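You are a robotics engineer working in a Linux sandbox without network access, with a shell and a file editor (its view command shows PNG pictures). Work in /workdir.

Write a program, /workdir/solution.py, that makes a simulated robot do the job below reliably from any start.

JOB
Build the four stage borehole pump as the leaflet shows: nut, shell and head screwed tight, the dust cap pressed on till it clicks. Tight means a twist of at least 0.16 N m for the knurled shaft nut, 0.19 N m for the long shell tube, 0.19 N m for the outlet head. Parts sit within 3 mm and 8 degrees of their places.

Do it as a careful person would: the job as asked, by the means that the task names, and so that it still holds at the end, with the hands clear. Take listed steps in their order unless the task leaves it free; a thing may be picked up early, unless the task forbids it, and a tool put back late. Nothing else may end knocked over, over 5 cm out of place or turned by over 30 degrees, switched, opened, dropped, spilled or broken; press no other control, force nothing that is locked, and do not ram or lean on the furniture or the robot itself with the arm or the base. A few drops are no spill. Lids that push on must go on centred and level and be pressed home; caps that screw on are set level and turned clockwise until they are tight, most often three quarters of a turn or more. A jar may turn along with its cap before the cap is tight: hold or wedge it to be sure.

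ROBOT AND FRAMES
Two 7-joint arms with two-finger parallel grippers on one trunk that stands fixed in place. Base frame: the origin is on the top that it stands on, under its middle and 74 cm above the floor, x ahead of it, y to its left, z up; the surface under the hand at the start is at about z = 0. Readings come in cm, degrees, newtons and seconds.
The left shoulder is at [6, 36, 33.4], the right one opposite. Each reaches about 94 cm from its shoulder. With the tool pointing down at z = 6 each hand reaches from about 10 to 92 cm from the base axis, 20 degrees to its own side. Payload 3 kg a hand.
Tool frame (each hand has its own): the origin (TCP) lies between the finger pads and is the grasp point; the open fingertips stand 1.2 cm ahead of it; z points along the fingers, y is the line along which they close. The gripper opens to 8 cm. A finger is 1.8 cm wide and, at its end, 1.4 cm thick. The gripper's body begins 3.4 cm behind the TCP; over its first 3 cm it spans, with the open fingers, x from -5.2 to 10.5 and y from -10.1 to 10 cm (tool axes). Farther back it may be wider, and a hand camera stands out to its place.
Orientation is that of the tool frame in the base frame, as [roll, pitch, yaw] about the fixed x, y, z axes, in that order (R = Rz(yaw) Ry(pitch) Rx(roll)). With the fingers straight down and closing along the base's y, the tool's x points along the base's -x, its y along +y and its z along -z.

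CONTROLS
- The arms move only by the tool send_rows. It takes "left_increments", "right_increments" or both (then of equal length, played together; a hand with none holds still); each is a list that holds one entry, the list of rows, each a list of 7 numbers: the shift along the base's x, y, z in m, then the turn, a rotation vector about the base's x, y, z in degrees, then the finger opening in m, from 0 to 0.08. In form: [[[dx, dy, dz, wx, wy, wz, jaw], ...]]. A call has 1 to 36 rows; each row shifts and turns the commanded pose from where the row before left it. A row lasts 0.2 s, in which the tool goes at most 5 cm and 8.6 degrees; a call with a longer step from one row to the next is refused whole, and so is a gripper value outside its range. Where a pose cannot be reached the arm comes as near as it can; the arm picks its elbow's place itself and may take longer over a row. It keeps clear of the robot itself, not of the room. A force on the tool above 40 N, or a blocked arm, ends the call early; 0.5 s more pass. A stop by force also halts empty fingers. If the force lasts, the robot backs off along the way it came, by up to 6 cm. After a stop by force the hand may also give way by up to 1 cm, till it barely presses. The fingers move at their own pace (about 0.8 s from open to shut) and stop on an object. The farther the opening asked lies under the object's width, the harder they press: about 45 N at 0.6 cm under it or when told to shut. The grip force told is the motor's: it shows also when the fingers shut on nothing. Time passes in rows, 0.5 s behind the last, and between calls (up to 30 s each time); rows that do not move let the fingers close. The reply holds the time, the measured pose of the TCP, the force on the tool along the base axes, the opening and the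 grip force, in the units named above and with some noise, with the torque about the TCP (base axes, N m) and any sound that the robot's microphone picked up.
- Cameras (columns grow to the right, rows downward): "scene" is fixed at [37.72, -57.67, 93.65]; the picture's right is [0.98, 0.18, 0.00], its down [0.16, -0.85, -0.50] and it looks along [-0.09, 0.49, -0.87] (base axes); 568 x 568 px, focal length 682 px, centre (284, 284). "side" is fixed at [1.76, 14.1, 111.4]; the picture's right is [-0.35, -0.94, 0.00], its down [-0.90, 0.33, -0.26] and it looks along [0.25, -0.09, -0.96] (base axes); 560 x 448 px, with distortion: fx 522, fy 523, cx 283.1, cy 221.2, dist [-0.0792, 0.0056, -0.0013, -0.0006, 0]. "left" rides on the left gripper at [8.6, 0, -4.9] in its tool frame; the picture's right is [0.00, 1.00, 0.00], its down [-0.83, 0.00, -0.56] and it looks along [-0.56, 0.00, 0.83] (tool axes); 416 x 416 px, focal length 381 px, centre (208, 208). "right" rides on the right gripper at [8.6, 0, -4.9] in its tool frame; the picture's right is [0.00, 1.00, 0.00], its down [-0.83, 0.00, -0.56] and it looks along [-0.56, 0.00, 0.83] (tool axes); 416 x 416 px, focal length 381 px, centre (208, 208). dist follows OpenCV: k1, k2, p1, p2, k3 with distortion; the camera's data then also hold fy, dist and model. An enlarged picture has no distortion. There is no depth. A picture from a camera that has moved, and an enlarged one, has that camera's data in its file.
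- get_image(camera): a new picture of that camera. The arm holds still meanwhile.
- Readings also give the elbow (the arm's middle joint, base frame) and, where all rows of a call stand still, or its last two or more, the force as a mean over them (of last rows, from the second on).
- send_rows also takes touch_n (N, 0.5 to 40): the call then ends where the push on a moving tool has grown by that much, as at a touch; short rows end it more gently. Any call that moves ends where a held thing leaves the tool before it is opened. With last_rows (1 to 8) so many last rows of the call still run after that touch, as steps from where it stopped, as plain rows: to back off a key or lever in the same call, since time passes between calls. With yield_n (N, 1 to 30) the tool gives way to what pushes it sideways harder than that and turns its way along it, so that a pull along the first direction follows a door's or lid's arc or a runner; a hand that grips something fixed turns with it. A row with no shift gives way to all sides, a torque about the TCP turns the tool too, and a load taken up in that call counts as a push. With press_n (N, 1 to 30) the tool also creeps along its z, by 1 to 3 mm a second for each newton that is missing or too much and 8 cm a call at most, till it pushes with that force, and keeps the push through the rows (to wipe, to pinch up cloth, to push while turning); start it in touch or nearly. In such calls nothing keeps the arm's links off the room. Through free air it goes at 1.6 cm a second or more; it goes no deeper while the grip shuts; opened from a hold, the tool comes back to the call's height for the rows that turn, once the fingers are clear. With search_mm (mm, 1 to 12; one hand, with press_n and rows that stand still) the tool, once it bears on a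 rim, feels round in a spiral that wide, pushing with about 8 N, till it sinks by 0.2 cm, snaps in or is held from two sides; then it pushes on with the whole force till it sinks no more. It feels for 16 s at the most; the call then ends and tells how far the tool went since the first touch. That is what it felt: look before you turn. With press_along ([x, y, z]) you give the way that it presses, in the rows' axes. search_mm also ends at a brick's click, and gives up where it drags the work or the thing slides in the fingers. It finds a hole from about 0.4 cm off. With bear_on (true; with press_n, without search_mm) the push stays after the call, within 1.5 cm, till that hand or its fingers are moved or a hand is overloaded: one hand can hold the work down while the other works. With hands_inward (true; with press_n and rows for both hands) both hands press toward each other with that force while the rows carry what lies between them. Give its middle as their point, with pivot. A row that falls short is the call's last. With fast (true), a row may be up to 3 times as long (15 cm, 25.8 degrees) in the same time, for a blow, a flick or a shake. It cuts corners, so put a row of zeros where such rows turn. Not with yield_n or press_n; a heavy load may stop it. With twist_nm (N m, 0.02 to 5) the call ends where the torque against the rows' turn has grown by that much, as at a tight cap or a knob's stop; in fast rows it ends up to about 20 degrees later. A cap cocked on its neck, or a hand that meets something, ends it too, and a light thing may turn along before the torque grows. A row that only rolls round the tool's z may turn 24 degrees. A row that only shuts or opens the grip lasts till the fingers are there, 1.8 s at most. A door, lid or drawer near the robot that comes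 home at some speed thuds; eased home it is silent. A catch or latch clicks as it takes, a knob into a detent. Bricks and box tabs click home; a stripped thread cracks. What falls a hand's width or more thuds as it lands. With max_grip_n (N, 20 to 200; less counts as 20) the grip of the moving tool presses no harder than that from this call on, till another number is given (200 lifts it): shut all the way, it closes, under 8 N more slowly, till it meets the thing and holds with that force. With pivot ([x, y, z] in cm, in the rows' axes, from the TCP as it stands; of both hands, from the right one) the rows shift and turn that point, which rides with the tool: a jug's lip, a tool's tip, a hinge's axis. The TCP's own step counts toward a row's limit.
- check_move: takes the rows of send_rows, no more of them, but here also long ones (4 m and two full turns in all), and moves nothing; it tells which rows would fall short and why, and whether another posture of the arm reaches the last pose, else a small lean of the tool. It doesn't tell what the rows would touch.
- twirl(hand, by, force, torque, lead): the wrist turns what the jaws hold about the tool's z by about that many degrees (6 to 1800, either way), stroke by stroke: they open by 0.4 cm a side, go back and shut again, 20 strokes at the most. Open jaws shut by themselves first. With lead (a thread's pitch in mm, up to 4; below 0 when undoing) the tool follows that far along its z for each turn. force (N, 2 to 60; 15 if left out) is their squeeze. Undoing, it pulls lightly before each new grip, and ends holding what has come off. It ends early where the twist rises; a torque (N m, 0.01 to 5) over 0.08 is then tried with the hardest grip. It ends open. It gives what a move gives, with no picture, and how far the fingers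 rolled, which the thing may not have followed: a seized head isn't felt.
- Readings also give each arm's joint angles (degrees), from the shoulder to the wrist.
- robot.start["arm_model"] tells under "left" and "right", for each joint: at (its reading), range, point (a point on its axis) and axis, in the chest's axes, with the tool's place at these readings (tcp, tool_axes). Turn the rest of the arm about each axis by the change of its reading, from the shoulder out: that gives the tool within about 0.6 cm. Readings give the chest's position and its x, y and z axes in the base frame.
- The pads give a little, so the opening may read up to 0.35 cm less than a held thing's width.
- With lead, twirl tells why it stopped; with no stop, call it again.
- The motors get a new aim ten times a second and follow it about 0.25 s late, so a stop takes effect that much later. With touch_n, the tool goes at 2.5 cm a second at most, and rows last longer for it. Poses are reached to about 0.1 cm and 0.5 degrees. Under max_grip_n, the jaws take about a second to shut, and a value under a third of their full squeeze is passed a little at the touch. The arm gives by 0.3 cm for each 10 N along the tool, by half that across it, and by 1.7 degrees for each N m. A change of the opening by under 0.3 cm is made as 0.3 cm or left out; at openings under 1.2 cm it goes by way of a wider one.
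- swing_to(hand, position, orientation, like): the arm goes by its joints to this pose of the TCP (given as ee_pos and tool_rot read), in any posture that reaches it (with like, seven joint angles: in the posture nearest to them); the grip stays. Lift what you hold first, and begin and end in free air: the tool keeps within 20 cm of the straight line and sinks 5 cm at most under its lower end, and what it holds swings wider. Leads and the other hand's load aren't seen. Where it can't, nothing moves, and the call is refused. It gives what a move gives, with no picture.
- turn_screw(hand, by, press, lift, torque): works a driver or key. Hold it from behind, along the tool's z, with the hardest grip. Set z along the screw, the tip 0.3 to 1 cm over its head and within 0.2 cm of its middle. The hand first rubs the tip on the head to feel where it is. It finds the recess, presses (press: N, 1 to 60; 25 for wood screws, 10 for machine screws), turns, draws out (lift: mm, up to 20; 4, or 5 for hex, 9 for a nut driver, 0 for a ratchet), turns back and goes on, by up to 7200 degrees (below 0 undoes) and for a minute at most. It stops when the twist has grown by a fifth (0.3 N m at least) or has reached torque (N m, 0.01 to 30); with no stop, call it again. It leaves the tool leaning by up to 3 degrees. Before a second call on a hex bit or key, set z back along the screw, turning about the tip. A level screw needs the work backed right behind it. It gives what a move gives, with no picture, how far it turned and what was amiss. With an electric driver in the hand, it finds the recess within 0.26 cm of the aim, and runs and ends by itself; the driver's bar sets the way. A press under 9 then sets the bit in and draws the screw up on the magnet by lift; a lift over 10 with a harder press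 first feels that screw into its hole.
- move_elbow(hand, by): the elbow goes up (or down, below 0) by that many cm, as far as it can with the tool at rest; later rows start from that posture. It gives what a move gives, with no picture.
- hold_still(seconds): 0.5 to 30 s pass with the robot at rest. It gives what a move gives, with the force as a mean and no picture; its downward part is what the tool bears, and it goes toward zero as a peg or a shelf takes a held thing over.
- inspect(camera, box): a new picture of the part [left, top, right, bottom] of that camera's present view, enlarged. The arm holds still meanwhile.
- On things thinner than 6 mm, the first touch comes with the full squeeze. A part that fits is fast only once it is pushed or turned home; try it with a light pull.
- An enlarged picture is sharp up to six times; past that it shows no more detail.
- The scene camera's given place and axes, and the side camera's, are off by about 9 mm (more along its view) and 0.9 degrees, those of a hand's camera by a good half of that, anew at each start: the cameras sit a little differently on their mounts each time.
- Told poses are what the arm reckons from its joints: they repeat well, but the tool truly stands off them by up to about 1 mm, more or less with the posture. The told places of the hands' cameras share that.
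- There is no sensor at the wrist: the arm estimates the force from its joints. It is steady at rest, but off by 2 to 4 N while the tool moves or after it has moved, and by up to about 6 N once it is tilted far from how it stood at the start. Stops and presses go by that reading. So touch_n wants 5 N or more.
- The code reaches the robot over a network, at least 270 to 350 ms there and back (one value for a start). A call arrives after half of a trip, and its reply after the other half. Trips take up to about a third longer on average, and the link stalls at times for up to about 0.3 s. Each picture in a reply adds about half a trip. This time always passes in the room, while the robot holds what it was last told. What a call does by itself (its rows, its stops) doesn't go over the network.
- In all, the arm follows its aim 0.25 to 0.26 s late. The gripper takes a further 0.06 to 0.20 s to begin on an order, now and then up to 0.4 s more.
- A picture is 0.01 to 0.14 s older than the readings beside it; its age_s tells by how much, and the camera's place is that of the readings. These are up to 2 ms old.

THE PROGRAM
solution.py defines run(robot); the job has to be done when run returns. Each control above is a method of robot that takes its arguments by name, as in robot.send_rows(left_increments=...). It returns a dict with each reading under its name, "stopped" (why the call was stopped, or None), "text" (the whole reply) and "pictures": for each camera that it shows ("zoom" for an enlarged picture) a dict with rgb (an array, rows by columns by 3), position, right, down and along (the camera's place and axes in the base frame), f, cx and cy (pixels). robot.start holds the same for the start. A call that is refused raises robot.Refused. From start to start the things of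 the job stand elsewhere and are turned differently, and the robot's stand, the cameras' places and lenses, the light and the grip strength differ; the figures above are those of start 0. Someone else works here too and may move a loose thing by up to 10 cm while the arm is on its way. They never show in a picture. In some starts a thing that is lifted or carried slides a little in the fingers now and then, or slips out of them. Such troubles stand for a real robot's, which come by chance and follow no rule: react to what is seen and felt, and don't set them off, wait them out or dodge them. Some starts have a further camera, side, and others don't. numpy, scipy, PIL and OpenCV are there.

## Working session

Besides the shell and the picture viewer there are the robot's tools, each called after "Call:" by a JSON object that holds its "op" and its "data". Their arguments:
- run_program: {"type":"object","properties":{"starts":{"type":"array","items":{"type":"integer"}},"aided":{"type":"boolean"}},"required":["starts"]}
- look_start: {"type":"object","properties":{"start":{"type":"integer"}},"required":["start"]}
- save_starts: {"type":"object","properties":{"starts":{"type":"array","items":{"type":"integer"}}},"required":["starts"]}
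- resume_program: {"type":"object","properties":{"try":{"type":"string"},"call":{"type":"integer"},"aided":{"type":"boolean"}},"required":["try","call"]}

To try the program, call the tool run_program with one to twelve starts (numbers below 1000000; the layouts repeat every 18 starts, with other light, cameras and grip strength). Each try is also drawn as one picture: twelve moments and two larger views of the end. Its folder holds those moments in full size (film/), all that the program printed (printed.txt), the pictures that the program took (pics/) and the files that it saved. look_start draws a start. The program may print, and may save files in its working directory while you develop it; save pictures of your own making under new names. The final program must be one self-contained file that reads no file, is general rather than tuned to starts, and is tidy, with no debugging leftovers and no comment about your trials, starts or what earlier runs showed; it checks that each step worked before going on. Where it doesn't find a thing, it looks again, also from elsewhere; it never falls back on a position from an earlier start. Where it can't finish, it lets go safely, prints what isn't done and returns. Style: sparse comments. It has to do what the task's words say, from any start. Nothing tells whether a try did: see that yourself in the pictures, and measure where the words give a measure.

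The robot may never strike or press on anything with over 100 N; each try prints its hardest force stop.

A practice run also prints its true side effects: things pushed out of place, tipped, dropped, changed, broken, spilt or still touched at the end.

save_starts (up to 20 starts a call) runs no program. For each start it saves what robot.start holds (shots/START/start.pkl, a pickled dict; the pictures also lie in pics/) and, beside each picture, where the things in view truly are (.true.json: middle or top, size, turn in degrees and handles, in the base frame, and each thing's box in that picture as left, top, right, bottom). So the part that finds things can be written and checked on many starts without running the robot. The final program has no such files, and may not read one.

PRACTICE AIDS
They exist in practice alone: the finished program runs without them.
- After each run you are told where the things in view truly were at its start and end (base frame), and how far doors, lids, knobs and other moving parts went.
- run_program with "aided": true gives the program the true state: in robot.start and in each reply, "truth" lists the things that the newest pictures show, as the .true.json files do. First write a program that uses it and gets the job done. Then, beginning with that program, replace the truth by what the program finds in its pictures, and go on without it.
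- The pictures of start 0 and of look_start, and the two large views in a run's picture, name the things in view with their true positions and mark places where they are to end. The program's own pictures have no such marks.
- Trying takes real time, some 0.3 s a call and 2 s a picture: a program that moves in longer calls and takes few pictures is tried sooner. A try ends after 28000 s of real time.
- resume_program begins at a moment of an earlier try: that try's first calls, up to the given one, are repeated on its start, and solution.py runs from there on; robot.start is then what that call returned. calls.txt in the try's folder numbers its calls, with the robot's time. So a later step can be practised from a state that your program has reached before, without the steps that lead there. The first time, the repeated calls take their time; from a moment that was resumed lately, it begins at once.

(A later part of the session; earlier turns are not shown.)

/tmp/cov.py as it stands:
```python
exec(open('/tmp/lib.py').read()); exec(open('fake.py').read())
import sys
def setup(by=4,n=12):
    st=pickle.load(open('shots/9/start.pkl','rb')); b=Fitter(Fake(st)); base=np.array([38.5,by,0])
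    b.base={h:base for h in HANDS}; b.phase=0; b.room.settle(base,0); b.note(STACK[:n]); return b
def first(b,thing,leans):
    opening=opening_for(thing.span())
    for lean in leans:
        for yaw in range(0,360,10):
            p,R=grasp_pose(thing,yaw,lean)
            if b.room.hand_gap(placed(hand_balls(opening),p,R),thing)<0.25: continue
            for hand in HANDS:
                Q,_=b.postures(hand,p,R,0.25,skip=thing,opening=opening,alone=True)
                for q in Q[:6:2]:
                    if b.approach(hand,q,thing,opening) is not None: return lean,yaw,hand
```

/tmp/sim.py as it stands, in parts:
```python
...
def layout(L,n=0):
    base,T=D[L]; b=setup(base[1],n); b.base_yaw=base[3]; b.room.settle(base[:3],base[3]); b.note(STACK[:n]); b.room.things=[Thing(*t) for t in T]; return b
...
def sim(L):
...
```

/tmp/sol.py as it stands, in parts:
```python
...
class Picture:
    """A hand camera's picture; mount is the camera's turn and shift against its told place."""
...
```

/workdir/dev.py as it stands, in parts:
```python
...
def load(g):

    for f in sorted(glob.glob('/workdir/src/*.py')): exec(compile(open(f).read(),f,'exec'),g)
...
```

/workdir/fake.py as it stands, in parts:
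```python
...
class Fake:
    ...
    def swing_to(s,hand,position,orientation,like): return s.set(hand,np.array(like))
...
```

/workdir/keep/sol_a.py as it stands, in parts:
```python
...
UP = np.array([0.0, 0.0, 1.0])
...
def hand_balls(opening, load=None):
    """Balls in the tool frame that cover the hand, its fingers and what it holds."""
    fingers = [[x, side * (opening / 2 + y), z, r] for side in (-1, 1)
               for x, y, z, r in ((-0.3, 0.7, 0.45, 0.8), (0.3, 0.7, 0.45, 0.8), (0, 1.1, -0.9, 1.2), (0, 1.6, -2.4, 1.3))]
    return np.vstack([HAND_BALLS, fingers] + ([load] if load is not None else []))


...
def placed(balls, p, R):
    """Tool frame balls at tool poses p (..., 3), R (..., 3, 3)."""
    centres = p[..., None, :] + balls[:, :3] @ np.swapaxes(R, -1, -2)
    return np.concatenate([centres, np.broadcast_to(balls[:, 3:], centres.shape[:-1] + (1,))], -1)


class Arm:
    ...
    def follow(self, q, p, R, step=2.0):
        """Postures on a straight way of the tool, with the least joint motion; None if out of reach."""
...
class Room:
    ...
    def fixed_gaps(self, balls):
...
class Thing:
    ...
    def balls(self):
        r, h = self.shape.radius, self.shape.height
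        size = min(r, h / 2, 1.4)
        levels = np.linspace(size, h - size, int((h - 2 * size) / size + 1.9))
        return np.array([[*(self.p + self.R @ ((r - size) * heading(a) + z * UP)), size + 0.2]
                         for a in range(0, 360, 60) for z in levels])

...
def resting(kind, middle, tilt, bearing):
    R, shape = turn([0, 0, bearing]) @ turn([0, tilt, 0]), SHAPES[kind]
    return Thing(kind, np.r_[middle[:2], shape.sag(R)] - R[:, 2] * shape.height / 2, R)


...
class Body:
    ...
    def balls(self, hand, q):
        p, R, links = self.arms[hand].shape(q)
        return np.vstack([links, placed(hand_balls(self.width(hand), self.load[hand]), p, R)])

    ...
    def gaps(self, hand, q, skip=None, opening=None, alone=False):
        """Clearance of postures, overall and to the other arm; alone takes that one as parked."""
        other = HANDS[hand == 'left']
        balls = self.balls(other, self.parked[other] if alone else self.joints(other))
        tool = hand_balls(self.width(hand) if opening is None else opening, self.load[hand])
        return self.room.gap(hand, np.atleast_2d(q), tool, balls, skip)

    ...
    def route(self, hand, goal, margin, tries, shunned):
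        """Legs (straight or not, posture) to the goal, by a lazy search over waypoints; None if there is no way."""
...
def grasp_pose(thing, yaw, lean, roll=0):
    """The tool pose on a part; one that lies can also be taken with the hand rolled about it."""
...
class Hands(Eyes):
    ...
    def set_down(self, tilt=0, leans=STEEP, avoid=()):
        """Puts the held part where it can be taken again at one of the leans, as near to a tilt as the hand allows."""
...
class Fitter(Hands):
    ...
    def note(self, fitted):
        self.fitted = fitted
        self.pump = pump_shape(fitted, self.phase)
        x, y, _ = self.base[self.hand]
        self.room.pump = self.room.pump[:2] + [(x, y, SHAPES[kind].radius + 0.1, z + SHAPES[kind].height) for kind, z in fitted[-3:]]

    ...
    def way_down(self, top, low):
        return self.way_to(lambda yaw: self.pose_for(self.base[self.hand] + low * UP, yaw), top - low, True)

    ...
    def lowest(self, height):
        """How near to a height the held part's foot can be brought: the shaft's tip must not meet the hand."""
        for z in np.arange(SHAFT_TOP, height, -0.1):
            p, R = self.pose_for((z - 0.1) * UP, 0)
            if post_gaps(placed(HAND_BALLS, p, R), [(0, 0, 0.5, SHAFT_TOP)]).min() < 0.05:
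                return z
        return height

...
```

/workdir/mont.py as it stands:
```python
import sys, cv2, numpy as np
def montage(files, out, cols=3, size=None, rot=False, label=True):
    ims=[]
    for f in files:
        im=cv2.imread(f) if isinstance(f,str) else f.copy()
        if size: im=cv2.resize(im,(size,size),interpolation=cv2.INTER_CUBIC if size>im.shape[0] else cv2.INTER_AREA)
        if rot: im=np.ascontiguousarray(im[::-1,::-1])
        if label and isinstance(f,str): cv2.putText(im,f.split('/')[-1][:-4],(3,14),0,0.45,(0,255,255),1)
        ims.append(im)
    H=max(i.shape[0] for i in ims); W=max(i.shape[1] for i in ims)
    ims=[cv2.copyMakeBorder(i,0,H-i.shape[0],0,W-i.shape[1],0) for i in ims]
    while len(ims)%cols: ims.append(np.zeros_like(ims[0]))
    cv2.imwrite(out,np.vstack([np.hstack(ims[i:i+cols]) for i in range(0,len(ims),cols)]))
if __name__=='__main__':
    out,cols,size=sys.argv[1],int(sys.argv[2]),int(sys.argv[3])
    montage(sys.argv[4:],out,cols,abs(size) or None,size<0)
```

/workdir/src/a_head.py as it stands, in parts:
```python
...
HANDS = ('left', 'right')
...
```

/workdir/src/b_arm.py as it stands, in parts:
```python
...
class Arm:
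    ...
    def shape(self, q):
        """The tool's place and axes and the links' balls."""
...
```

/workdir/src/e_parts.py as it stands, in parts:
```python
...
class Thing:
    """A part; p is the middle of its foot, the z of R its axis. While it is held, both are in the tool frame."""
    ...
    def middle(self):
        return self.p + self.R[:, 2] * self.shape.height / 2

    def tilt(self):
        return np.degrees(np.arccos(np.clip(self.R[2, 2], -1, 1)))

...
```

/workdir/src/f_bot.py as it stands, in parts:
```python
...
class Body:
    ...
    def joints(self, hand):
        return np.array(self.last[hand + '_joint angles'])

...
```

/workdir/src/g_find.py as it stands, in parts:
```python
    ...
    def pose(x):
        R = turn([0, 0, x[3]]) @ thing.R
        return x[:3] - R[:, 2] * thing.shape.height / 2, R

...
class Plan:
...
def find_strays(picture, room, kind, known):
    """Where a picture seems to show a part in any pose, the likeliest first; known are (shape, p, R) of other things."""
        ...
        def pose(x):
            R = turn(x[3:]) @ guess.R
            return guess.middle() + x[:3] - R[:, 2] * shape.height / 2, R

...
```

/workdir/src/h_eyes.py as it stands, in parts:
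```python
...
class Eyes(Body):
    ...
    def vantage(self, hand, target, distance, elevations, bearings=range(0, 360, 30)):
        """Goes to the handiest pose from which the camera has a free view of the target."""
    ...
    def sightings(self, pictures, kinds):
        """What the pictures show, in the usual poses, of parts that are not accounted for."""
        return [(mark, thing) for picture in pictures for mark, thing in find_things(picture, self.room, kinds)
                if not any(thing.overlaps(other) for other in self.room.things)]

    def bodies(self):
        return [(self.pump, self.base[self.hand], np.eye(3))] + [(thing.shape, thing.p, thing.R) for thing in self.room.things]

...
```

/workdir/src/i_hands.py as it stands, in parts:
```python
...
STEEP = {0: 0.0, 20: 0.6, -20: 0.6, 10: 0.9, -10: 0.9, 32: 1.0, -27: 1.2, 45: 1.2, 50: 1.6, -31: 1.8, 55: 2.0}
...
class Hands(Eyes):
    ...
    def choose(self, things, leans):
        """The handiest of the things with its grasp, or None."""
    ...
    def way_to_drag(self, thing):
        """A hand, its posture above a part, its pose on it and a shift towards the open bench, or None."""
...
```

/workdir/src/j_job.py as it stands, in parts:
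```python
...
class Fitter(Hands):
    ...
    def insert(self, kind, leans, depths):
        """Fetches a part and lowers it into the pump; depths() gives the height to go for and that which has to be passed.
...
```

```bash
cd /workdir && cat > /tmp/off.py <<'EOF'
exec(open('/tmp/sim.py').read())
import json
def runpic(run,name,b=None,width=8):
    d=json.load(open(f'runs/{run}/pics/{name}.json')); d['rgb']=cv2.imread(f'runs/{run}/pics/{name}.png')[...,::-1].copy()
    p=Picture(d,np.zeros(6),width); p.arms=np.array([[0,0,200,1.0]]); return p
EOF
cat > /tmp/t.py <<'EOF'
exec(open('/tmp/off.py').read())
b=layout(5,8); b.room.things=[t for t in b.room.things if t.kind not in('impeller','sleeve','bowl')]+[Thing('impeller',[10.7,24.8,0])]
for name in('668_right','623_left'):
    p=runpic('046_start203',name)
    print(name,[(round(s,2),t.middle().round(1).tolist()) for s,t in b.sightings([p],['impeller'])],[(round(s,2),t.middle().round(1).tolist(),t.tilt().round()) for s,t in find_strays(p,b.room,'impeller',b.bodies())[:4]])
t=Thing('impeller',[2,17,0])
size=np.hypot(t.shape.radius,t.shape.height/2)
for h in HANDS:
    try: b.vantage(h,t.middle(),17+2*size,(58,70,48,85),range(0,360,20)); print(h,'ok',b.pose(h)[0],b.joints(h))
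    except Trouble as e: print(h,e)
b.room.things.append(t)
print(b.choose([t],STEEP)); print(b.way_to_drag(t))
EOF
python3 /tmp/t.py; grep -c . runs/046_start203/calls.txt; python3 - <<'EOF'
import glob,json,numpy as np
out=[]
for f in sorted(glob.glob('runs/046_start203/pics/*.json'),key=lambda f:int(f.split('/')[-1].split('_')[0])):
    n=int(f.split('/')[-1].split('_')[0]); d=json.load(open(f))
    if 'position' in d and (380<n<565 or 760<n<1000):
        p=np.array(d['position']); a=np.array(d['along']); g=p-a*p[2]/a[2]
        out.append(f"{f.split('/')[-1][:-5]} {g[:2].round().astype(int).tolist()} h{p[2]:.0f}")
print('; '.join(out))
EOF
```

```text
668_right [(np.float64(1.13), [1.8, 17.7, 0.9])] [(np.float32(0.82), [2.0, 17.3, 0.9], np.float64(180.0)), (np.float32(0.42), [29.7, 40.6, 1.2], np.float64(131.0)), (np.float32(0.42), [10.5, 25.5, 1.2], np.float64(131.0)), (np.float32(0.22), [28.5, 38.2, 1.8], np.float64(90.0))]
623_left [(np.float64(1.11), [2.0, 16.4, 0.9])] [(np.float32(0.77), [2.6, 16.6, 0.9], np.float64(180.0)), (np.float32(0.33), [47.7, 23.2, 1.2], np.float64(131.0)), (np.float32(0.32), [33.4, 11.9, 1.2], np.float64(131.0)), (np.float32(0.29), [33.0, 15.0, 1.9], np.float64(90.0))]
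left the left camera has no view of [ 2. 17.  1.]
right the right camera has no view of [ 2. 17.  1.]
(<__main__.Thing object at 0x7f80d8ce2750>, Grasp(cost=np.float64(5.951979950225113), hand='right', yaw=120, lean=-20, roll=0, above=array([ 30.3 ,  33.99,  51.24, 137.53, -66.54,  12.38,  17.55])))
('right', array([ 20.92,  41.95,  58.13, 137.41, -63.97,  18.19, -95.11]), array([ 2.29, 16.71,  1.73]), array([[ 0.71,  0.66, -0.24],
       [ 0.71, -0.66,  0.24],
       [ 0.  , -0.34, -0.94]]), array([ 7.52, -2.74,  0.  ]))
1366
385_zoom [9, 12] h22; 391_zoom [9, 13] h19; 396_right [9, 12] h46; 399_right [12, 14] h46; 406_left [8, 22] h46; 409_zoom [21, 43] h23; 412_left [9, 12] h46; 417_right [26, 0] h46; 420_zoom [38, 8] h19; 423_zoom [37, 7] h19; 426_zoom [20, -1] h20; 429_zoom [20, -2] h20; 435_left [28, 24] h46; 438_zoom [34, 13] h19; 442_zoom [34, 12] h19; 448_right [10, -14] h46; 454_left [22, 42] h46; 457_left [42, 14] h44; 462_right [6, -22] h46; 468_left [46, 2] h46; 472_zoom [66, -11] h18; 475_zoom [40, -1] h19; 478_zoom [40, 0] h19; 481_left [32, 46] h46; 485_zoom [54, 31] h19; 488_zoom [55, 32] h17; 492_right [42, -14] h46; 495_zoom [59, -7] h20; 499_zoom [60, -9] h18; 503_zoom [62, -8] h17; 507_right [28, -28] h46; 510_zoom [35, -45] h21; 513_zoom [35, -44] h22; 517_left [44, 42] h46; 520_zoom [42, 18] h19; 524_zoom [41, 18] h19; 529_zoom [55, 23] h20; 532_zoom [55, 24] h20; 535_left [54, 32] h46; 538_zoom [54, 11] h20; 542_zoom [54, 12] h20; 546_right [16, -44] h46; 549_right [54, -30] h46; 553_zoom [54, -5] h20; 556_zoom [54, -6] h20; 560_zoom [55, -32] h20; 563_zoom [56, -32] h20; 765_zoom [17, 35] h10; 780_right [54, 41] h23; 782_right [54, 41] h23; 786_right [33, -21] h9; 794_zoom [31, -22] h11; 807_right [27, -6] h24; 817_zoom [32, 3] h27; 821_zoom [26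, 16] h27; 826_zoom [58, -5] h20; 829_right [57, -6] h44; 833_left [46, 2] h46; 837_zoom [34, 14] h20; 841_zoom [35, 12] h20; 845_zoom [40, -1] h19; 848_zoom [40, -1] h19; 852_right [42, -14] h46; 855_zoom [60, -7] h18; 858_zoom [47, -22] h20; 862_zoom [47, -23] h20; 866_left [57, -6] h44; 870_right [54, -30] h46; 873_zoom [54, -7] h20; 876_zoom [54, -8] h20; 880_zoom [55, -33] h20; 883_zoom [56, -32] h20; 887_left [42, 14] h44; 890_zoom [54, -2] h20; 893_zoom [54, 0] h20; 898_right [26, 0] h46; 901_zoom [38, 8] h19; 904_zoom [37, 7] h19; 907_zoom [20, -1] h20; 910_zoom [20, -2] h20; 913_right [28, -28] h40; 916_zoom [34, -44] h17; 919_zoom [35, -43] h17; 923_left [54, 32] h46; 926_zoom [42, 17] h19; 930_zoom [42, 18] h19; 934_zoom [54, 11] h20; 938_zoom [54, 12] h20; 943_right [44, -42] h46; 946_zoom [47, -46] h19; 949_zoom [47, -45] h19; 953_left [28, 24] h46; 958_right [10, -14] h46; 961_right [12, 14] h44; 966_left [44, 42] h46; 969_zoom [55, 23] h20; 973_zoom [55, 25] h18; 977_right [30, -50] h46; 981_right [6, -22] h46; 984_right [16, -44] h46; 987_zoom [21, -20] h23; 990_zoom [21, -20] h23; 994_left [8, 22] h46; 997_zoom [21, 43] h23
```

```bash
cd /workdir && python3 - <<'EOF'
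import cv2,numpy as np
from mont import montage
ims=[]
for n in ('671_right','674_zoom','677_zoom','680_zoom','826_zoom','829_right','409_zoom','391_zoom'):
    a=cv2.imread(f'runs/046_start203/pics/{n}.png'); a=cv2.resize(a,(416,416)); cv2.putText(a,n,(4,16),0,.6,(0,255,255),2); ims.append(a)
montage(ims,'v/a.png',4,330)
EOF
```

```text
(no output)
```

View /workdir/v/a.png

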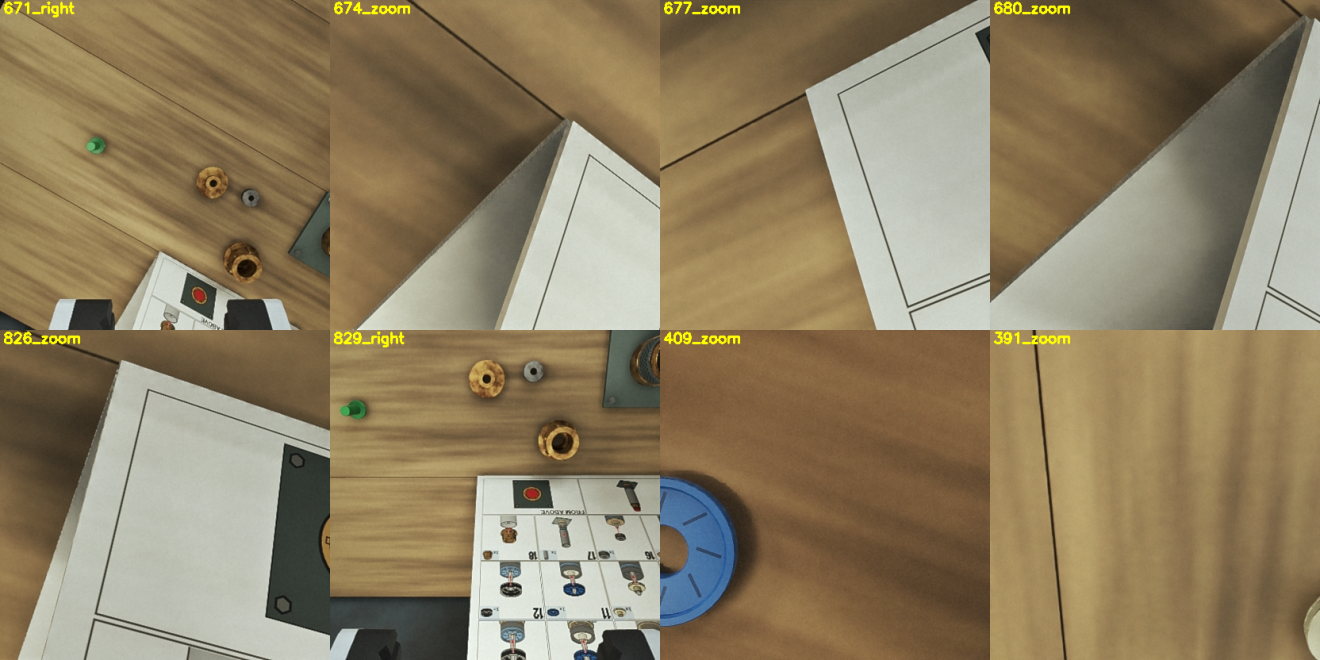

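```bash
cd /workdir && cat > /tmp/seq.py <<'EOF'
import glob,json,sys,numpy as np
run=sys.argv[1]; lo=int(sys.argv[2]); hi=int(sys.argv[3])
L=[l.split() for l in open(f'runs/{run}/calls.txt')]; L=[l for l in L if l[0].isdigit()]
P=[f for f in sorted(glob.glob(f'runs/{run}/pics/*.json'),key=lambda f:int(f.split('/')[-1].split('_')[0])) if f.split('/')[-1].split('_')[0]!='000' and not f.endswith('true.json')]
k=0; out=[]; t0=0
for n,t,_,name in L:
    s=''
    if name in('inspect','get_image'):
        d=json.load(open(P[k])); p=np.array(d['position']); s=f"<{P[k].split('/')[-1][:-5]} {p.round().astype(int).tolist()}>".replace(', ',','); k+=1
    if lo<=int(n)<=hi and name!='hold_still': out.append(f"{n}{s}" if s else {'send_rows':'r','swing_to':f'{n}S','twirl':f'{n}TW','check_move':'c'}[name])
print(' '.join(out), len(P),k)
EOF
python3 /tmp/seq.py 046_start208 590 800; echo; python3 /tmp/seq.py 046_start209 600 1000
```

```text
r 591TW r r r r r r r r 600S 602<658_zoom [25,-7,31]> 603S 605<661_zoom [24,13,31]> r 607S r 610<666_zoom [56,-25,16]> c r r r r r r r 619S r 622<679_right [45,10,29]> r r r r r r r 631<688_right [45,10,29]> r 633S 635<692_right [44,-14,13]> r r r r r 641S r r r r r r r 649TW r r r r 654TW r r r r 660<718_right [37,13,37]> r 662S r r r 666S 668<727_zoom [54,10,38]> 669S 671<730_zoom [49,-9,38]> r 674<733_right [53,-21,35]> r 677<736_zoom [49,-29,29]> 678S 680<739_zoom [57,-12,29]> r 682S 684<743_zoom [29,-7,16]> c r r r r r r r r 695<755_right [29,-7,16]> 696S r 699<759_right [50,-35,26]> r r r r r 705S 707<767_zoom [39,-28,25]> c r r r r r r r r 717S r 720<780_right [30,7,37]> r r r r r r r r r r r 732TW r r r r r 738TW r r r r r r r r 747S 749<810_zoom [25,-7,31]> 750S 752<813_zoom [24,13,31]> r 754S r 757<818_zoom [46,-21,16]> c r r r r r 764S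 r 767<828_right [46,1,29]> r r r r r r r r 777<838_right [46,1,28]> r r r r r 783TW r r r r r r 790S 792<854_zoom [33,-6,33]> 793S 795<857_zoom [45,-3,35]> r 797S 798S r 120 120

600<655_zoom [46,19,25]> c r r r r r r 608S r 611<666_right [46,-9,37]> r r r r r r r r 620TW r r r r r r r r r r 631S 633<690_zoom [22,-12,31]> 634S 636<693_zoom [38,-23,32]> 637S r 639S r 642<699_zoom [27,-33,16]> c r r r r r r r 651S r 654<711_left [32,-12,29]> r r r r r r r 663<720_left [32,-11,30]> r 665S 667<725_left [30,23,13]> r r r r r r r r r r r 679TW r r r r 684TW r r r r 690<749_left [32,-12,37]> 691S r 694<754_left [44,24,22]> r r r r r 700S 702<762_zoom [59,30,17]> c r r r r r 710<770_left [59,30,17]> 711S r 714<774_left [45,36,18]> r r r r 719S r 721S 722S r 725<785_zoom [28,36,16]> c r r r r r r r 735<796_right [28,36,16]> r 737S 738S r 741<802_right [41,-31,26]> r r r r 746S r 748S r 751<812_zoom [44,-21,25]> c r r r r r r r r r r r r 766<827_left [50,-21,44]> r 769<830_zoom [48,-19,29]> 770S r 773<834_zoom [37,-34,29]> r r 777<839_zoom [42,-34,11]> c r r r r r r r 787<849_left [42,-34,11]> r 789S r 792<854_left [46,32,27]> r r r r r 798S r 801<863_zoom [49,40,25]> c r r r r r r 809S r 812<874_left [47,-6,37]> r r r r r r r r r r r 824TW r r r r r 830TW r r r r r r r 838S 840<904_zoom [51,-17,32]> 841S 843<907_zoom [53,2,32]> r r 847<911_zoom [46,23,16]> c r r r r r r r r 857S r 860<924_left [46,-3,29]> r r r r r r r 869<933_left [46,-3,29]> r 871S 873<937_left [42,27,13]> r r r r r 879S r r r r r 885TW r r r r r r r 893TW r r r r 899<964_left [32,-12,37]> 900S 901S 903<968_left [42,25,22]> r r r r r 909S 911<976_zoom [59,30,17]> c r r r r r r r r 922<988_left [59,30,17]> 923S r 926<992_left [45,36,18]> r r r r r 932S r 934S 935S r 938<1004_zoom [28,36,16]> c r r r r r r 947<1013_right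 [28,36,16]> r 949S 950S r 953<1019_right [41,-30,26]> r r r r 958S r 960S r 963<1029_zoom [44,-21,25]> c r r r r r r r r r 974S 976<1043_left [45,-1,37]> r r r r r r r r r r r 988TW r r r r r 994TW r r r r r r 146 146
```

```bash
cd /workdir && python3 /tmp/seq.py 046_start209 40 600 | sed 's/\( r\)\{2,\}/ r+/g; s/_zoom//g; s/_right/R/g; s/_left/L/g' ; cat > solution.py <<'EOF'
def run(robot):
    r=robot.start; print(r['text'][-900:])
EOF
```

```text
41<052 [32,13,23]> 42S 43S 44S 46<059 [32,1,27]> 47S 49<063 [34,-9,42]> 50S 52<067 [44,-12,27]> 53S 55<070 [29,-23,23]> r 57S r 60<076 [13,3,19]> r 62S 64<081 [23,-3,21]> 65S 67<085 [20,10,21]> r 70<089R [19,13,44]> r 73<093 [21,3,19]> 74S 76<096 [14,-13,23]> r 78S 79S 81<102 [12,-6,19]> c r+ 92S r 95<118R [37,-7,33]> r+ 104S 106<131 [22,-6,28]> 107S 109<135 [33,-21,28]> r 111S r 114<140 [34,15,17]> c r+ 125S r 128<156R [37,-7,32]> r+ 134S 136<165 [22,-6,26]> 137S 139<168 [33,-21,26]> r 141S 143<173 [40,15,15]> c r+ 154S 156<187R [31,-2,27]> r+ 166<198 [23,0,26]> 167S 169<201 [28,-18,26]> r 171S 173<206 [35,-43,17]> c r+ 183S r 186<220R [37,-7,31]> r+ 194S 196<231 [23,-6,26]> 197S 199<234 [33,-20,26]> 200S r 202S 204<239 [19,20,18]> c r+ 214S r 217<253L [37,-4,32]> r+ 223S 225<262 [31,7,26]> 226S 228<265 [48,5,26]> r 230S r 233<271 [37,-21,15]> c r+ 241S r 244<282L [47,-8,27]> r+ 252<291 [52,-11,27]> 253S 255<294 [48,5,27]> r 257S r 260<299 [46,27,17]> c r+ 271S r 274<314L [37,-4,31]> r+ 282S 284<325 [31,6,26]> 285S 287<328 [47,5,26]> 288S r 290S 291S 293<334 [10,16,17]> c r+ 303S 305<347R [23,-9,20]> r 307S r 310<352R [40,-40,16]> r+ 318<361 [44,-40,18]> c r+ 329S 331<374R [37,-7,32]> r+ 339S 341<385 [28,-15,27]> 342S 344<388 [27,1,27]> 345S r 347S 348S 350<395 [31,-13,15]> c r+ 358S r 361<406L [45,-1,27]> r+ 368<413 [48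,2,27]> 369S 371<417 [50,-13,27]> r 373S r 376<422 [38,34,17]> c r+ 386S r 389<435L [37,-4,31]> r+ 395S 397<444 [29,2,27]> 398S 400<447 [28,-12,27]> 401S r+ 404S 405S 407<454 [30,13,14]> c r+ 414S r 417<465R [47,-6,27]> r+ 427<475 [49,-10,28]> 428S 430<478 [46,3,27]> 431S r 433S r 436<485 [19,-14,11]> c r+ 446S r 449<498L [47,-11,24]> r+ 457<506 [47,-14,28]> 458S 460<509 [48,0,28]> r 462S 463S 465<515 [20,-10,11]> c r+ 472S r 475<525L [46,-12,24]> r+ 485<535 [47,-13,28]> 486S 488<538 [48,0,28]> r 490S r 493<544 [40,2,15]> c r+ 503S r 506<557L [30,-6,27]> r+ 516<567 [28,-2,29]> 517S 519<570 [38,5,29]> r 521S r 524<575 [24,8,14]> c r+ 534S r 537<589L [37,2,27]> r+ 548TW r+ 552TW r+ 558TW r+ 567S 569<623 [44,-16,30]> 570S 572<626 [50,-4,30]> r 574S 576<630 [50,10,16]> c r+ 586<641L [50,10,16]> 587S r 590<645L [42,21,26]> r+ 595S r 597S 598S 600<655 [46,19,25]> 146 146
```

Call:
{"op": "resume_program", "data": {"try": "046_start208", "call": 662}}

```text
start 208: the program ran to its end; ended at 1675 s after 0 calls; force stops 1, the hardest at 40 N; side effects: bp shell is still touched; picture: runs/048_start208/film.png
truly, at the start (base frame, cm): strainer sleeve middle [22.2, -5.0, 1.4], turned -96.0 degrees; stage bowl middle [26.1, 16.7, 0.8], turned -167.0 degrees; stage impeller middle [31.1, -5.2, 0.9], turned 171.0 degrees; diffuser plate middle [14.4, -0.9, 0.5], turned 170.0 degrees; stage bowl middle [51.4, 37.5, 0.8], turned -67.0 degrees; stage impeller middle [35.6, -15.8, 0.9], turned -119.0 degrees; diffuser plate middle [27.5, 41.3, 0.5], turned -113.0 degrees; stage bowl middle [18.4, 27.7, 0.8], turned -127.0 degrees; stage impeller middle [16.8, -24.2, 0.9], turned 62.0 degrees; diffuser plate middle [47.5, -11.5, 0.5], turned -175.0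 degrees; stage bowl middle [43.7, 13.4, 0.8], turned -134.0 degrees; stage impeller middle [35.8, -36.4, 0.9], turned -105.0 degrees; diffuser plate middle [27.7, -14.1, 0.5], turned 151.0 degrees; top bearing middle [13.7, -14.4, 0.7], turned 152.0 degrees; check valve middle [47.7, 5.3, 2.1], turned -45.0 degrees; knurled shaft nut middle [37.8, -5.3, 0.6], turned -173.0 degrees
truly, at the end (base frame, cm): strainer sleeve middle [38.5, 4.0, 4.4], turned -97.0 degrees; stage bowl middle [38.5, 4.0, 7.6], turned -157.0 degrees; stage impeller middle [38.5, 4.0, 8.2], turned 150.0 degrees; diffuser plate middle [38.5, 3.9, 10.8], turned 171.0 degrees; stage bowl middle [38.5, 4.0, 9.8], turned -137.0 degrees; stage impeller middle [38.5, 4.0, 10.4], turned 30.0 degrees; diffuser plate middle [38.5, 4.0, 13.0], turned -160.0 degrees; stage bowl middle [38.5, 4.0, 11.9], turned -106.0 degrees; stage impeller middle [38.5, 4.0, 14.7], turned 92.0 degrees; diffuser plate middle [38.5, 4.0, 15.2], turned 169.0 degrees; stage bowl middle [38.4, 4.0, 14.1], turned -142.0 degrees; stage impeller middle [38.5, 4.0, 12.6], turned -30.0 degrees; diffuser plate middle [38.5, 3.9, 8.7], turned -178.0 degrees; top bearing middle [38.5, 4.0, 16.2], turned -114.0 degrees; check valve middle [47.7, 5.3, 2.1], turned -45.0 degrees; knurled shaft nut middle [38.5, 4.0, 17.7], turned -128.0 degrees
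t: 1674.3
left_ee_pos: [44.63, 36.01, 57.95]
left_tool_rot: [177.8, 6.5, 159.9]
left_contact_force: [-0.2, -0.5, -0.9]
left_wrist_torque: [0.06, -0.15, 0.07]
left_grip_width: 7.31
left_finger_force: 0.1
left_joint angles: [-0.9, -31.9, 0.5, 115.0, 0.5, 90.1, -20.4]
left_elbow: [-3.7, 35.79, 64.6]
right_ee_pos: [41.44, 2.09, 29.95]
right_tool_rot: [-179.4, 0.0, 84.3]
right_contact_force: [-0.6, -0.1, 3.2]
right_wrist_torque: [0.03, 0.37, -0.08]
right_grip_width: 5.32
right_finger_force: 36.6
right_joint angles: [-44.9, 26.0, 97.7, 125.0, -28.9, 62.3, -196.2]
right_elbow: [20.91, -39.29, 62.3]
chest position: [-0.02, 0.02, 33.39]
chest axes: [[1.0, 0.0, 0.0001], [0.0, 1.0, 0.0], [-0.0001, 0.0, 1.0]]
stops so far: 1, the hardest at 40 N
stopped (right hand): the force on the tool passed its limit at 40 N (the readings are from after the stop); the commanded pose is now the measured one
```

```bash
cd /workdir && cat > solution.py <<'EOF'
def run(robot):
    r=robot.start; print([l for l in r['text'].splitlines() if not l.startswith(('left','chest'))])
EOF
sed -n 655,666p runs/046_start208/calls.txt
```

```text
655 1648.2 s send_rows
656 1649.5 s send_rows
657 1650.7 s send_rows
658 1656.7 s send_rows
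659 1658.0 s hold_still
660 1658.4 s get_image
661 1672.0 s send_rows
662 1674.3 s swing_to
663 1676.0 s send_rows
664 1678.2 s send_rows
665 1680.6 s send_rows
666 1684.5 s swing_to
```

Call:
{"op": "resume_program", "data": {"try": "046_start208", "call": 661}}

```text
start 208: the program ran to its end; ended at 1672 s after 0 calls; force stops 0; side effects: bp shell is still touched; picture: runs/049_start208/film.png
truly, at the start (base frame, cm): strainer sleeve middle [22.2, -5.0, 1.4], turned -96.0 degrees; stage bowl middle [26.1, 16.7, 0.8], turned -167.0 degrees; stage impeller middle [31.1, -5.2, 0.9], turned 171.0 degrees; diffuser plate middle [14.4, -0.9, 0.5], turned 170.0 degrees; stage bowl middle [51.4, 37.5, 0.8], turned -67.0 degrees; stage impeller middle [35.6, -15.8, 0.9], turned -119.0 degrees; diffuser plate middle [27.5, 41.3, 0.5], turned -113.0 degrees; stage bowl middle [18.4, 27.7, 0.8], turned -127.0 degrees; stage impeller middle [16.8, -24.2, 0.9], turned 62.0 degrees; diffuser plate middle [47.5, -11.5, 0.5], turned -175.0 degrees; stage bowl middle [43.7, 13.4, 0.8], turned -134.0 degrees; stage impeller middle [35.8, -36.4, 0.9], turned -105.0 degrees; diffuser plate middle [27.7, -14.1, 0.5], turned 151.0 degrees; top bearing middle [13.7, -14.4, 0.7], turned 152.0 degrees; check valve middle [47.7, 5.3, 2.1], turned -45.0 degrees; knurled shaft nut middle [37.8, -5.3, 0.6], turned -173.0 degrees
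truly, at the end (base frame, cm): strainer sleeve middle [38.5, 4.0, 4.4], turned -97.0 degrees; stage bowl middle [38.5, 4.0, 7.6], turned -157.0 degrees; stage impeller middle [38.5, 4.0, 8.2], turned 150.0 degrees; diffuser plate middle [38.5, 3.9, 10.8], turned 171.0 degrees; stage bowl middle [38.5, 4.0, 9.8], turned -137.0 degrees; stage impeller middle [38.5, 4.0, 10.4], turned 30.0 degrees; diffuser plate middle [38.5, 4.0, 13.0], turned -160.0 degrees; stage bowl middle [38.5, 4.0, 11.9], turned -106.0 degrees; stage impeller middle [38.5, 4.0, 14.7], turned 92.0 degrees; diffuser plate middle [38.5, 4.0, 15.2], turned 169.0 degrees; stage bowl middle [38.4, 4.0, 14.1], turned -142.0 degrees; stage impeller middle [38.5, 4.0, 12.6], turned -30.0 degrees; diffuser plate middle [38.5, 3.9, 8.7], turned -178.0 degrees; top bearing middle [38.5, 4.0, 16.2], turned -114.0 degrees; check valve middle [47.7, 5.3, 2.1], turned -45.0 degrees; knurled shaft nut middle [38.5, 4.0, 17.7], turned -128.0 degrees
['t: 1672.0', 'right_ee_pos: [38.27, 4.09, 48.33]', 'right_tool_rot: [179.5, 0.5, 99.4]', 'right_contact_force: [-0.3, 1.5, -4.3]', 'right_wrist_torque: [0.0, -0.09, 0.07]', 'right_grip_width: 5.35', 'right_finger_force: 37.6', 'right_joint angles: [-37.9, 39.0, 113.5, 103.6, -36.0, 93.8, -200.6]', 'right_elbow: [24.31, -40.69, 60.0]', "right joints allow a turn about the tool's z of: [340.0, -20.0]"]
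```

```bash
cd /workdir && cp keep/sol_a.py solution.py && cat > /tmp/t.py <<'EOF'
exec(open('/tmp/off.py').read())
b=layout(10,15); b.note(ALL[:15]); b.hand='right'
print([(t.kind,t.p.round()) for t in b.room.things if t.kind in('cap','valve','head')])
b.room.things=[t for t in b.room.things if t.kind in('cap','valve')]+[Thing('head',[38,-20,0])]
arm=b.arms['right']; q1=np.array([-37.9, 39.0, 113.5, 103.6, -36.0, 93.8, -200.6]); qs=np.array([-44.9, 26.0, 97.7, 125.0, -28.9, 62.3, -196.2])
b.robot.set('left',b.parked['left']); b.robot.state['right_grip_width']=5.35
t=Thing('tube',[0,0,12.0],np.diag([-1.,1,-1])); b.held=t; b.load['right']=t.balls(); b.span=5.48
b.last=b.robot.set('right',q1)
for f in (0,.5,1,1.2,1.4,1.6,1.8,2):
    q=q1+f*(qs-q1); p,R,l=arm.shape(q); print(f,p.round(1),R[:,2].round(2),b.gaps('right',q)[0].round(1))
p,R,_=arm.shape(q1); q0=arm.follow(q1,p-16*UP,R)[-1]; b.last=b.robot.set('right',q0); b.aim['right']=b.pose('right')
b.in_hand=lambda p:True; b.snap=lambda *a:None
def carry(q):
    print('goal',q.round(),arm.shape(q)[0].round(1))
    for eff in ((2.0, 0), (2.0, 40), (0.7, 0), (0.7, 120)):
        r=b.route('right',q,*eff,[]); print(eff,r and [(s,x.round().tolist(),arm.shape(x)[0].round().tolist()) for s,x in r])
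        if r: break
    raise SystemExit
b.carry=carry; b.set_down()
EOF
python3 /tmp/t.py
```

```text
[('valve', array([48.,  5.,  0.])), ('cap', array([32., 32.,  0.])), ('head', array([ 47., -24.,   0.]))]
0 [38.3  4.1 48.3] [ 0.01 -0.01 -1.  ] [3.2]
0.5 [39.6  4.7 39. ] [ 0.01 -0.01 -1.  ] [3.3]
1 [41.5  2.1 30. ] [-0.01  0.   -1.  ] [-0.2]
1.2 [42.2  0.2 26.6] [-0.01  0.01 -1.  ] [-0.3]
1.4 [42.9 -2.  23.5] [-0.01  0.02 -1.  ] [1.8]
1.6 [43.5 -4.7 20.7] [-0.01  0.03 -1.  ] [3.7]
1.8 [44.  -7.6 18.3] [ 0.01  0.04 -1.  ] [3.8]
2 [ 44.4 -10.8  16.1] [ 0.02  0.05 -1.  ] [3.8]
goal [   7.   -8.   -2.  155.   -0.   32. -114.] [ 46. -32.  17.]
(2.0, 0) None
(2.0, 40) None
(0.7, 0) [(False, [-104.0, 2.0, 82.0, 129.0, -3.0, 50.0, 2.0], [54.0, -55.0, 26.0]), (False, [7.0, -8.0, -2.0, 155.0, -0.0, 32.0, -114.0], [46.0, -32.0, 17.0])]
```

Call:
{"op": "resume_program", "data": {"try": "046_start209", "call": 302}}

```text
start 209: the program ran to its end; ended at 693 s after 40 calls; force stops 0; side effects: none; picture: runs/050_start209/film.png
truly, at the start (base frame, cm): strainer sleeve middle [12.1, 0.9, 1.4], turned -6.0 degrees; stage bowl middle [8.0, 16.7, 0.8], turned -70.0 degrees; stage impeller middle [19.4, -25.8, 0.9], turned 95.0 degrees; diffuser plate middle [44.2, 27.1, 0.5], turned -165.0 degrees; stage bowl middle [21.6, 10.3, 0.8], turned -24.0 degrees; stage impeller middle [23.0, -11.6, 0.9], turned 46.0 degrees; diffuser plate middle [36.1, 33.8, 0.5], turned 50.0 degrees; stage bowl middle [18.0, 21.7, 0.8], turned 94.0 degrees; stage impeller middle [29.0, -19.3, 0.9], turned 37.0 degrees; diffuser plate middle [9.4, -16.2, 0.5], turned 173.0 degrees; stage bowl middle [34.6, 12.7, 0.8], turned 43.0 degrees; stage impeller middle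 [49.1, 13.7, 0.9], turned 167.0 degrees; diffuser plate middle [32.8, -42.4, 0.5], turned 13.0 degrees; top bearing middle [48.2, 3.5, 0.7], turned -63.0 degrees; check valve middle [55.3, -33.9, 2.1], turned -29.0 degrees; knurled shaft nut middle [25.0, -0.4, 0.6], turned 93.0 degrees
truly, at the end (base frame, cm): 
Heard: thud.
Stopped: the left camera does not make out the pump base.
Not fitted: sleeve, bowl, impeller, diffuser, bowl, impeller, diffuser, bowl, impeller, diffuser, bowl, impeller, diffuser, bearing, nut, tube, head, valve, cap.
```

```bash
cd /workdir && cat > keep/probe.py <<'EOF'
def run(robot):
    r=robot.start; print([l for l in r['text'].splitlines() if not l.startswith(('chest',))])
EOF
cp keep/probe.py solution.py
```

```text
(no output)
```

Call:
{"op": "resume_program", "data": {"try": "046_start209", "call": 302}}

```text
start 209: the program ran to its end; ended at 613 s after 0 calls; force stops 0; side effects: bp bowl is still touched; picture: runs/051_start209/film.png
truly, at the start (base frame, cm): strainer sleeve middle [12.1, 0.9, 1.4], turned -6.0 degrees; stage bowl middle [8.0, 16.7, 0.8], turned -70.0 degrees; stage impeller middle [19.4, -25.8, 0.9], turned 95.0 degrees; diffuser plate middle [44.2, 27.1, 0.5], turned -165.0 degrees; stage bowl middle [21.6, 10.3, 0.8], turned -24.0 degrees; stage impeller middle [23.0, -11.6, 0.9], turned 46.0 degrees; diffuser plate middle [36.1, 33.8, 0.5], turned 50.0 degrees; stage bowl middle [18.0, 21.7, 0.8], turned 94.0 degrees; stage impeller middle [29.0, -19.3, 0.9], turned 37.0 degrees; diffuser plate middle [9.4, -16.2, 0.5], turned 173.0 degrees; stage bowl middle [34.6, 12.7, 0.8], turned 43.0 degrees; stage impeller middle [49.1, 13.7, 0.9], turned 167.0 degrees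; diffuser plate middle [32.8, -42.4, 0.5], turned 13.0 degrees; top bearing middle [48.2, 3.5, 0.7], turned -63.0 degrees; check valve middle [55.3, -33.9, 2.1], turned -29.0 degrees; knurled shaft nut middle [25.0, -0.4, 0.6], turned 93.0 degrees
truly, at the end (base frame, cm): strainer sleeve middle [38.5, -6.0, 4.4], turned 22.0 degrees; stage bowl middle [12.3, 15.9, 6.8], turned -70.0 degrees; stage impeller middle [19.4, -25.8, 0.9], turned 95.0 degrees; diffuser plate middle [38.5, -6.0, 10.9], turned 145.0 degrees; stage impeller middle [23.0, -11.6, 0.9], turned 46.0 degrees; diffuser plate middle [36.1, 33.8, 0.5], turned 50.0 degrees; stage bowl middle [38.5, -6.0, 9.8], turned 84.0 degrees; stage impeller middle [38.5, -6.0, 10.4], turned 31.0 degrees; diffuser plate middle [9.4, -16.2, 0.5], turned 173.0 degrees; stage bowl middle [38.5, -6.0, 7.6], turned -7.0 degrees; diffuser plate middle [38.5, -6.0, 8.7], turned 63.0 degrees; top bearing middle [48.2, 3.5, 0.7], turned -63.0 degrees; check valve middle [55.3, -33.9, 2.1], turned -29.0 degrees; knurled shaft nut middle [25.0, -0.4, 0.6], turned 93.0 degrees; long shell tube middle [37.0, 7.3, 2.7], turned 104.0 degrees; outlet head middle [34.8, -28.3, 2.1], turned -137.0 degrees
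['t: 612.8', 'left_ee_pos: [44.62, 35.98, 57.96]', 'left_tool_rot: [177.7, 6.7, 159.8]', 'left_contact_force: [2.9, -1.4, 0.2]', 'left_wrist_torque: [0.12, 0.41, -0.13]', 'left_grip_width: 6.1', 'left_finger_force: 0.1', 'left_joint angles: [0.1, -32.0, -0.1, 115.0, 0.1, 89.9, -20.1]', 'left_elbow: [-3.81, 36.0, 64.59]', 'right_ee_pos: [12.69, 15.87, 7.95]', 'right_tool_rot: [-179.9, -45.2, 170.0]', 'right_contact_force: [-3.0, -0.3, -1.5]', 'right_wrist_torque: [0.07, -0.28, -0.07]', 'right_grip_width: 4.8', 'right_finger_force: 35.6', 'right_joint angles: [11.0, 52.0, 58.7, 127.9, 0.5, 35.0, 72.3]', 'right_elbow: [31.69, -23.8, 49.5]', "right joints allow a turn about the tool's z of: [70.0, -320.0]"]
```

Call:
{"op": "resume_program", "data": {"try": "046_start209", "call": 303}}

```text
start 209: the program ran to its end; ended at 617 s after 0 calls; force stops 1, the hardest at 40 N; side effects: bp bowl is still touched; picture: runs/052_start209/film.png
truly, at the start (base frame, cm): strainer sleeve middle [12.1, 0.9, 1.4], turned -6.0 degrees; stage bowl middle [8.0, 16.7, 0.8], turned -70.0 degrees; stage impeller middle [19.4, -25.8, 0.9], turned 95.0 degrees; diffuser plate middle [44.2, 27.1, 0.5], turned -165.0 degrees; stage bowl middle [21.6, 10.3, 0.8], turned -24.0 degrees; stage impeller middle [23.0, -11.6, 0.9], turned 46.0 degrees; diffuser plate middle [36.1, 33.8, 0.5], turned 50.0 degrees; stage bowl middle [18.0, 21.7, 0.8], turned 94.0 degrees; stage impeller middle [29.0, -19.3, 0.9], turned 37.0 degrees; diffuser plate middle [9.4, -16.2, 0.5], turned 173.0 degrees; stage bowl middle [34.6, 12.7, 0.8], turned 43.0 degrees; stage impeller middle [49.1, 13.7, 0.9], turned 167.0 degrees; diffuser plate middle [32.8, -42.4, 0.5],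 turned 13.0 degrees; top bearing middle [48.2, 3.5, 0.7], turned -63.0 degrees; check valve middle [55.3, -33.9, 2.1], turned -29.0 degrees; knurled shaft nut middle [25.0, -0.4, 0.6], turned 93.0 degrees
truly, at the end (base frame, cm): strainer sleeve middle [38.5, -6.0, 4.4], turned 22.0 degrees; stage bowl middle [24.6, -7.6, 9.3], turned -33.0 degrees; stage impeller middle [19.4, -25.8, 0.9], turned 95.0 degrees; diffuser plate middle [38.5, -6.0, 10.9], turned 145.0 degrees; stage bowl middle [21.6, 10.3, 0.8], turned -24.0 degrees; stage impeller middle [23.0, -11.6, 0.9], turned 46.0 degrees; diffuser plate middle [36.1, 33.8, 0.5], turned 50.0 degrees; stage bowl middle [38.5, -6.0, 9.8], turned 84.0 degrees; stage impeller middle [38.5, -6.0, 10.4], turned 31.0 degrees; diffuser plate middle [9.4, -16.2, 0.5], turned 173.0 degrees; stage bowl middle [38.5, -6.0, 7.6], turned -7.0 degrees; diffuser plate middle [38.5, -6.0, 8.7], turned 63.0 degrees; top bearing middle [48.2, 3.5, 0.7], turned -63.0 degrees; check valve middle [55.3, -33.9, 2.1], turned -29.0 degrees; knurled shaft nut middle [25.0, -0.4, 0.6], turned 93.0 degrees; long shell tube middle [37.0, 7.3, 2.7], turned 104.0 degrees
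['t: 616.6', 'left_ee_pos: [44.64, 36.0, 57.94]', 'left_tool_rot: [177.7, 6.7, 159.8]', 'left_contact_force: [2.2, -1.2, -0.4]', 'left_wrist_torque: [0.24, 0.22, 0.02]', 'left_grip_width: 6.1', 'left_finger_force: 0.1', 'left_joint angles: [0.1, -32.0, -0.1, 115.1, 0.1, 89.9, -20.1]', 'left_elbow: [-3.81, 36.0, 64.59]', 'right_ee_pos: [24.96, -7.48, 10.48]', 'right_tool_rot: [178.8, -44.7, -152.3]', 'right_contact_force: [-4.5, -0.9, 2.1]', 'right_wrist_torque: [0.1, -0.74, -0.31]', 'right_grip_width: 4.8', 'right_finger_force: 35.6', 'right_joint angles: [17.8, 17.5, 29.9, 138.1, 8.5, 68.5, 16.5]', 'right_elbow: [20.29, -27.1, 61.4]', 'stops so far: 1, the hardest at 40 N', 'stopped (right hand): the force on the tool passed its limit at 40 N (the readings are from after the stop); the commanded pose is now the measured one']
```

```bash
cd /workdir && cp keep/sol_a.py solution.py && cat > /tmp/t.py <<'EOF'
exec(open('/tmp/off.py').read())
b=layout(11,7); b.note(ALL[:7]); b.hand='right'
b.room.things=[Thing('bowl',[21.6,10.3,0]),Thing('impeller',[23,-11.6,0]),resting('tube',[37,7.3],90,104),Thing('nut',[25,-.4,0])]
arm=b.arms['right']; q1=np.array([11.0, 52.0, 58.7, 127.9, 0.5, 35.0, 72.3]); qs=np.array([17.8, 17.5, 29.9, 138.1, 8.5, 68.5, 16.5])
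b.robot.set('left',b.parked['left']); b.robot.state['right_grip_width']=4.8
t=Thing('bowl',[0,0,0]); p,R=grasp_pose(t,0,45); t.p,t.R=-p@R,R.T; b.held=t; b.load['right']=t.balls(); b.span=4.92
b.last=b.robot.set('right',q1)
for f in (0,.25,.5,.75,.9,1,1.1,1.2,1.3,1.4,1.6):
    q=q1+f*(qs-q1); p,R,l=arm.shape(q); hb=placed(hand_balls(4.8,b.load['right']),p,R); g=b.room.fixed_gaps(hb); gl=b.room.fixed_gaps(l)
    print(f,p.round(1),R[:,2].round(2),b.gaps('right',q)[0].round(1),g.argmin(),g.min().round(1),gl.argmin(),gl.min().round(1))
way=b.way_down(b.pump.height+2,b.lowest(ALL[7][1]+.35)); print(way,arm.shape(way[2])[0]); print((qs-q1)/(way[2]-q1))
for eff in ((2.0, 0), (2.0, 40), (0.7, 0), (0.7, 120)):
    r=b.route('right',way[2],*eff,[]); print(eff,r and [(s,x.round().tolist(),arm.shape(x)[0].round().tolist()) for s,x in r])
    if r: break
q=q1+np.linspace(0,1,11)[:,None]*(r[0][1]-q1); print(arm.shape(q)[0].round(1).tolist(), b.gaps('right',q)[0].round(1))
EOF
python3 /tmp/t.py
```

```text
0 [12.7 15.9  8. ] [-0.7   0.12 -0.71] [5.6] 0 6.4 21 13.5
0.25 [15.8  9.6  5.7] [-0.66 -0.04 -0.75] [2.8] 17 8.0 21 10.3
0.5 [19.3  3.4  5.6] [-0.63 -0.17 -0.76] [3.3] 14 6.6 21 7.5
0.75 [22.6 -2.3  7.3] [-0.62 -0.26 -0.74] [2.4] 14 2.4 25 4.8
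0.9 [24.1 -5.5  9.1] [-0.62 -0.3  -0.72] [0.8] 14 0.9 25 1.8
1 [25.  -7.5 10.5] [-0.63 -0.31 -0.71] [-0.6] 14 1.5 25 0.4
1.1 [25.6 -9.3 12. ] [-0.64 -0.31 -0.7 ] [-1.] 16 2.7 25 0.0
1.2 [ 26.1 -11.   13.7] [-0.66 -0.31 -0.68] [-0.2] 16 3.4 25 0.8
1.3 [ 26.3 -12.6  15.4] [-0.68 -0.3  -0.67] [1.4] 16 4.3 25 2.4
1.4 [ 26.4 -14.1  17.2] [-0.7  -0.29 -0.66] [3.3] 16 5.1 25 4.3
1.6 [ 26.  -16.7  20.9] [-0.74 -0.24 -0.63] [3.4] 16 7.9 25 8.7
(np.float64(0.8372324871253698), 40, array([ 40.19,  18.73,   1.97, 110.33,   1.01,  95.93,   2.  ])) [38.77 -5.77 22.03]
[ 0.23  1.04  0.51 -0.58 15.75  0.55  0.79]
(2.0, 0) [(False, [40.0, 11.0, 2.0, 97.0, 1.0, 117.0, 2.0], [39.0, -6.0, 38.0]), (True, [40.0, 19.0, 2.0, 110.0, 1.0, 96.0, 2.0], [39.0, -6.0, 22.0])]
[[12.7, 15.9, 8.0], [16.0, 13.7, 6.5], [19.6, 11.6, 6.2], [23.4, 9.4, 7.1], [27.1, 7.4, 9.1], [30.5, 5.3, 12.2], [33.5, 3.4, 16.2], [35.9, 1.3, 21.0], [37.6, -0.8, 26.3], [38.5, -3.2, 32.1], [38.8, -5.8, 38.0]] [5.6 3.9 2.6 3.  3.9 3.1 2.6 4.1 6.4 5.7 5. ]
```

```bash
cd /workdir && cat runs/044_*/my/log.txt | grep -o 'swing_to . dq [0-9]*' | awk '{print int($4/5)*5}' | sort -n | uniq -c | tr '\n' ';'; cat > solution.py <<'EOF'
import sys; sys.path.insert(0,'/workdir')
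import dev,pickle; dev.load(globals())
def run(robot):
    arm=Arm(pickle.load(open('/workdir/shots/9/start.pkl','rb')),'right')
    q=np.array([40.0, 11.0, 2.0, 97.0, 1.0, 117.0, 2.0]); p,R,_=arm.shape(q)
    r=robot.swing_to(hand='right',position=p.tolist(),orientation=Rotation.from_matrix(R).as_euler('xyz',degrees=True).tolist(),like=q.tolist())
    print(robot.start['t'],[l for l in r['text'].splitlines() if not l.startswith(('chest','left'))])
EOF
```

```text
   1017 0;    133 5;     33 10;      3 15;      1 20;      1 70;
```

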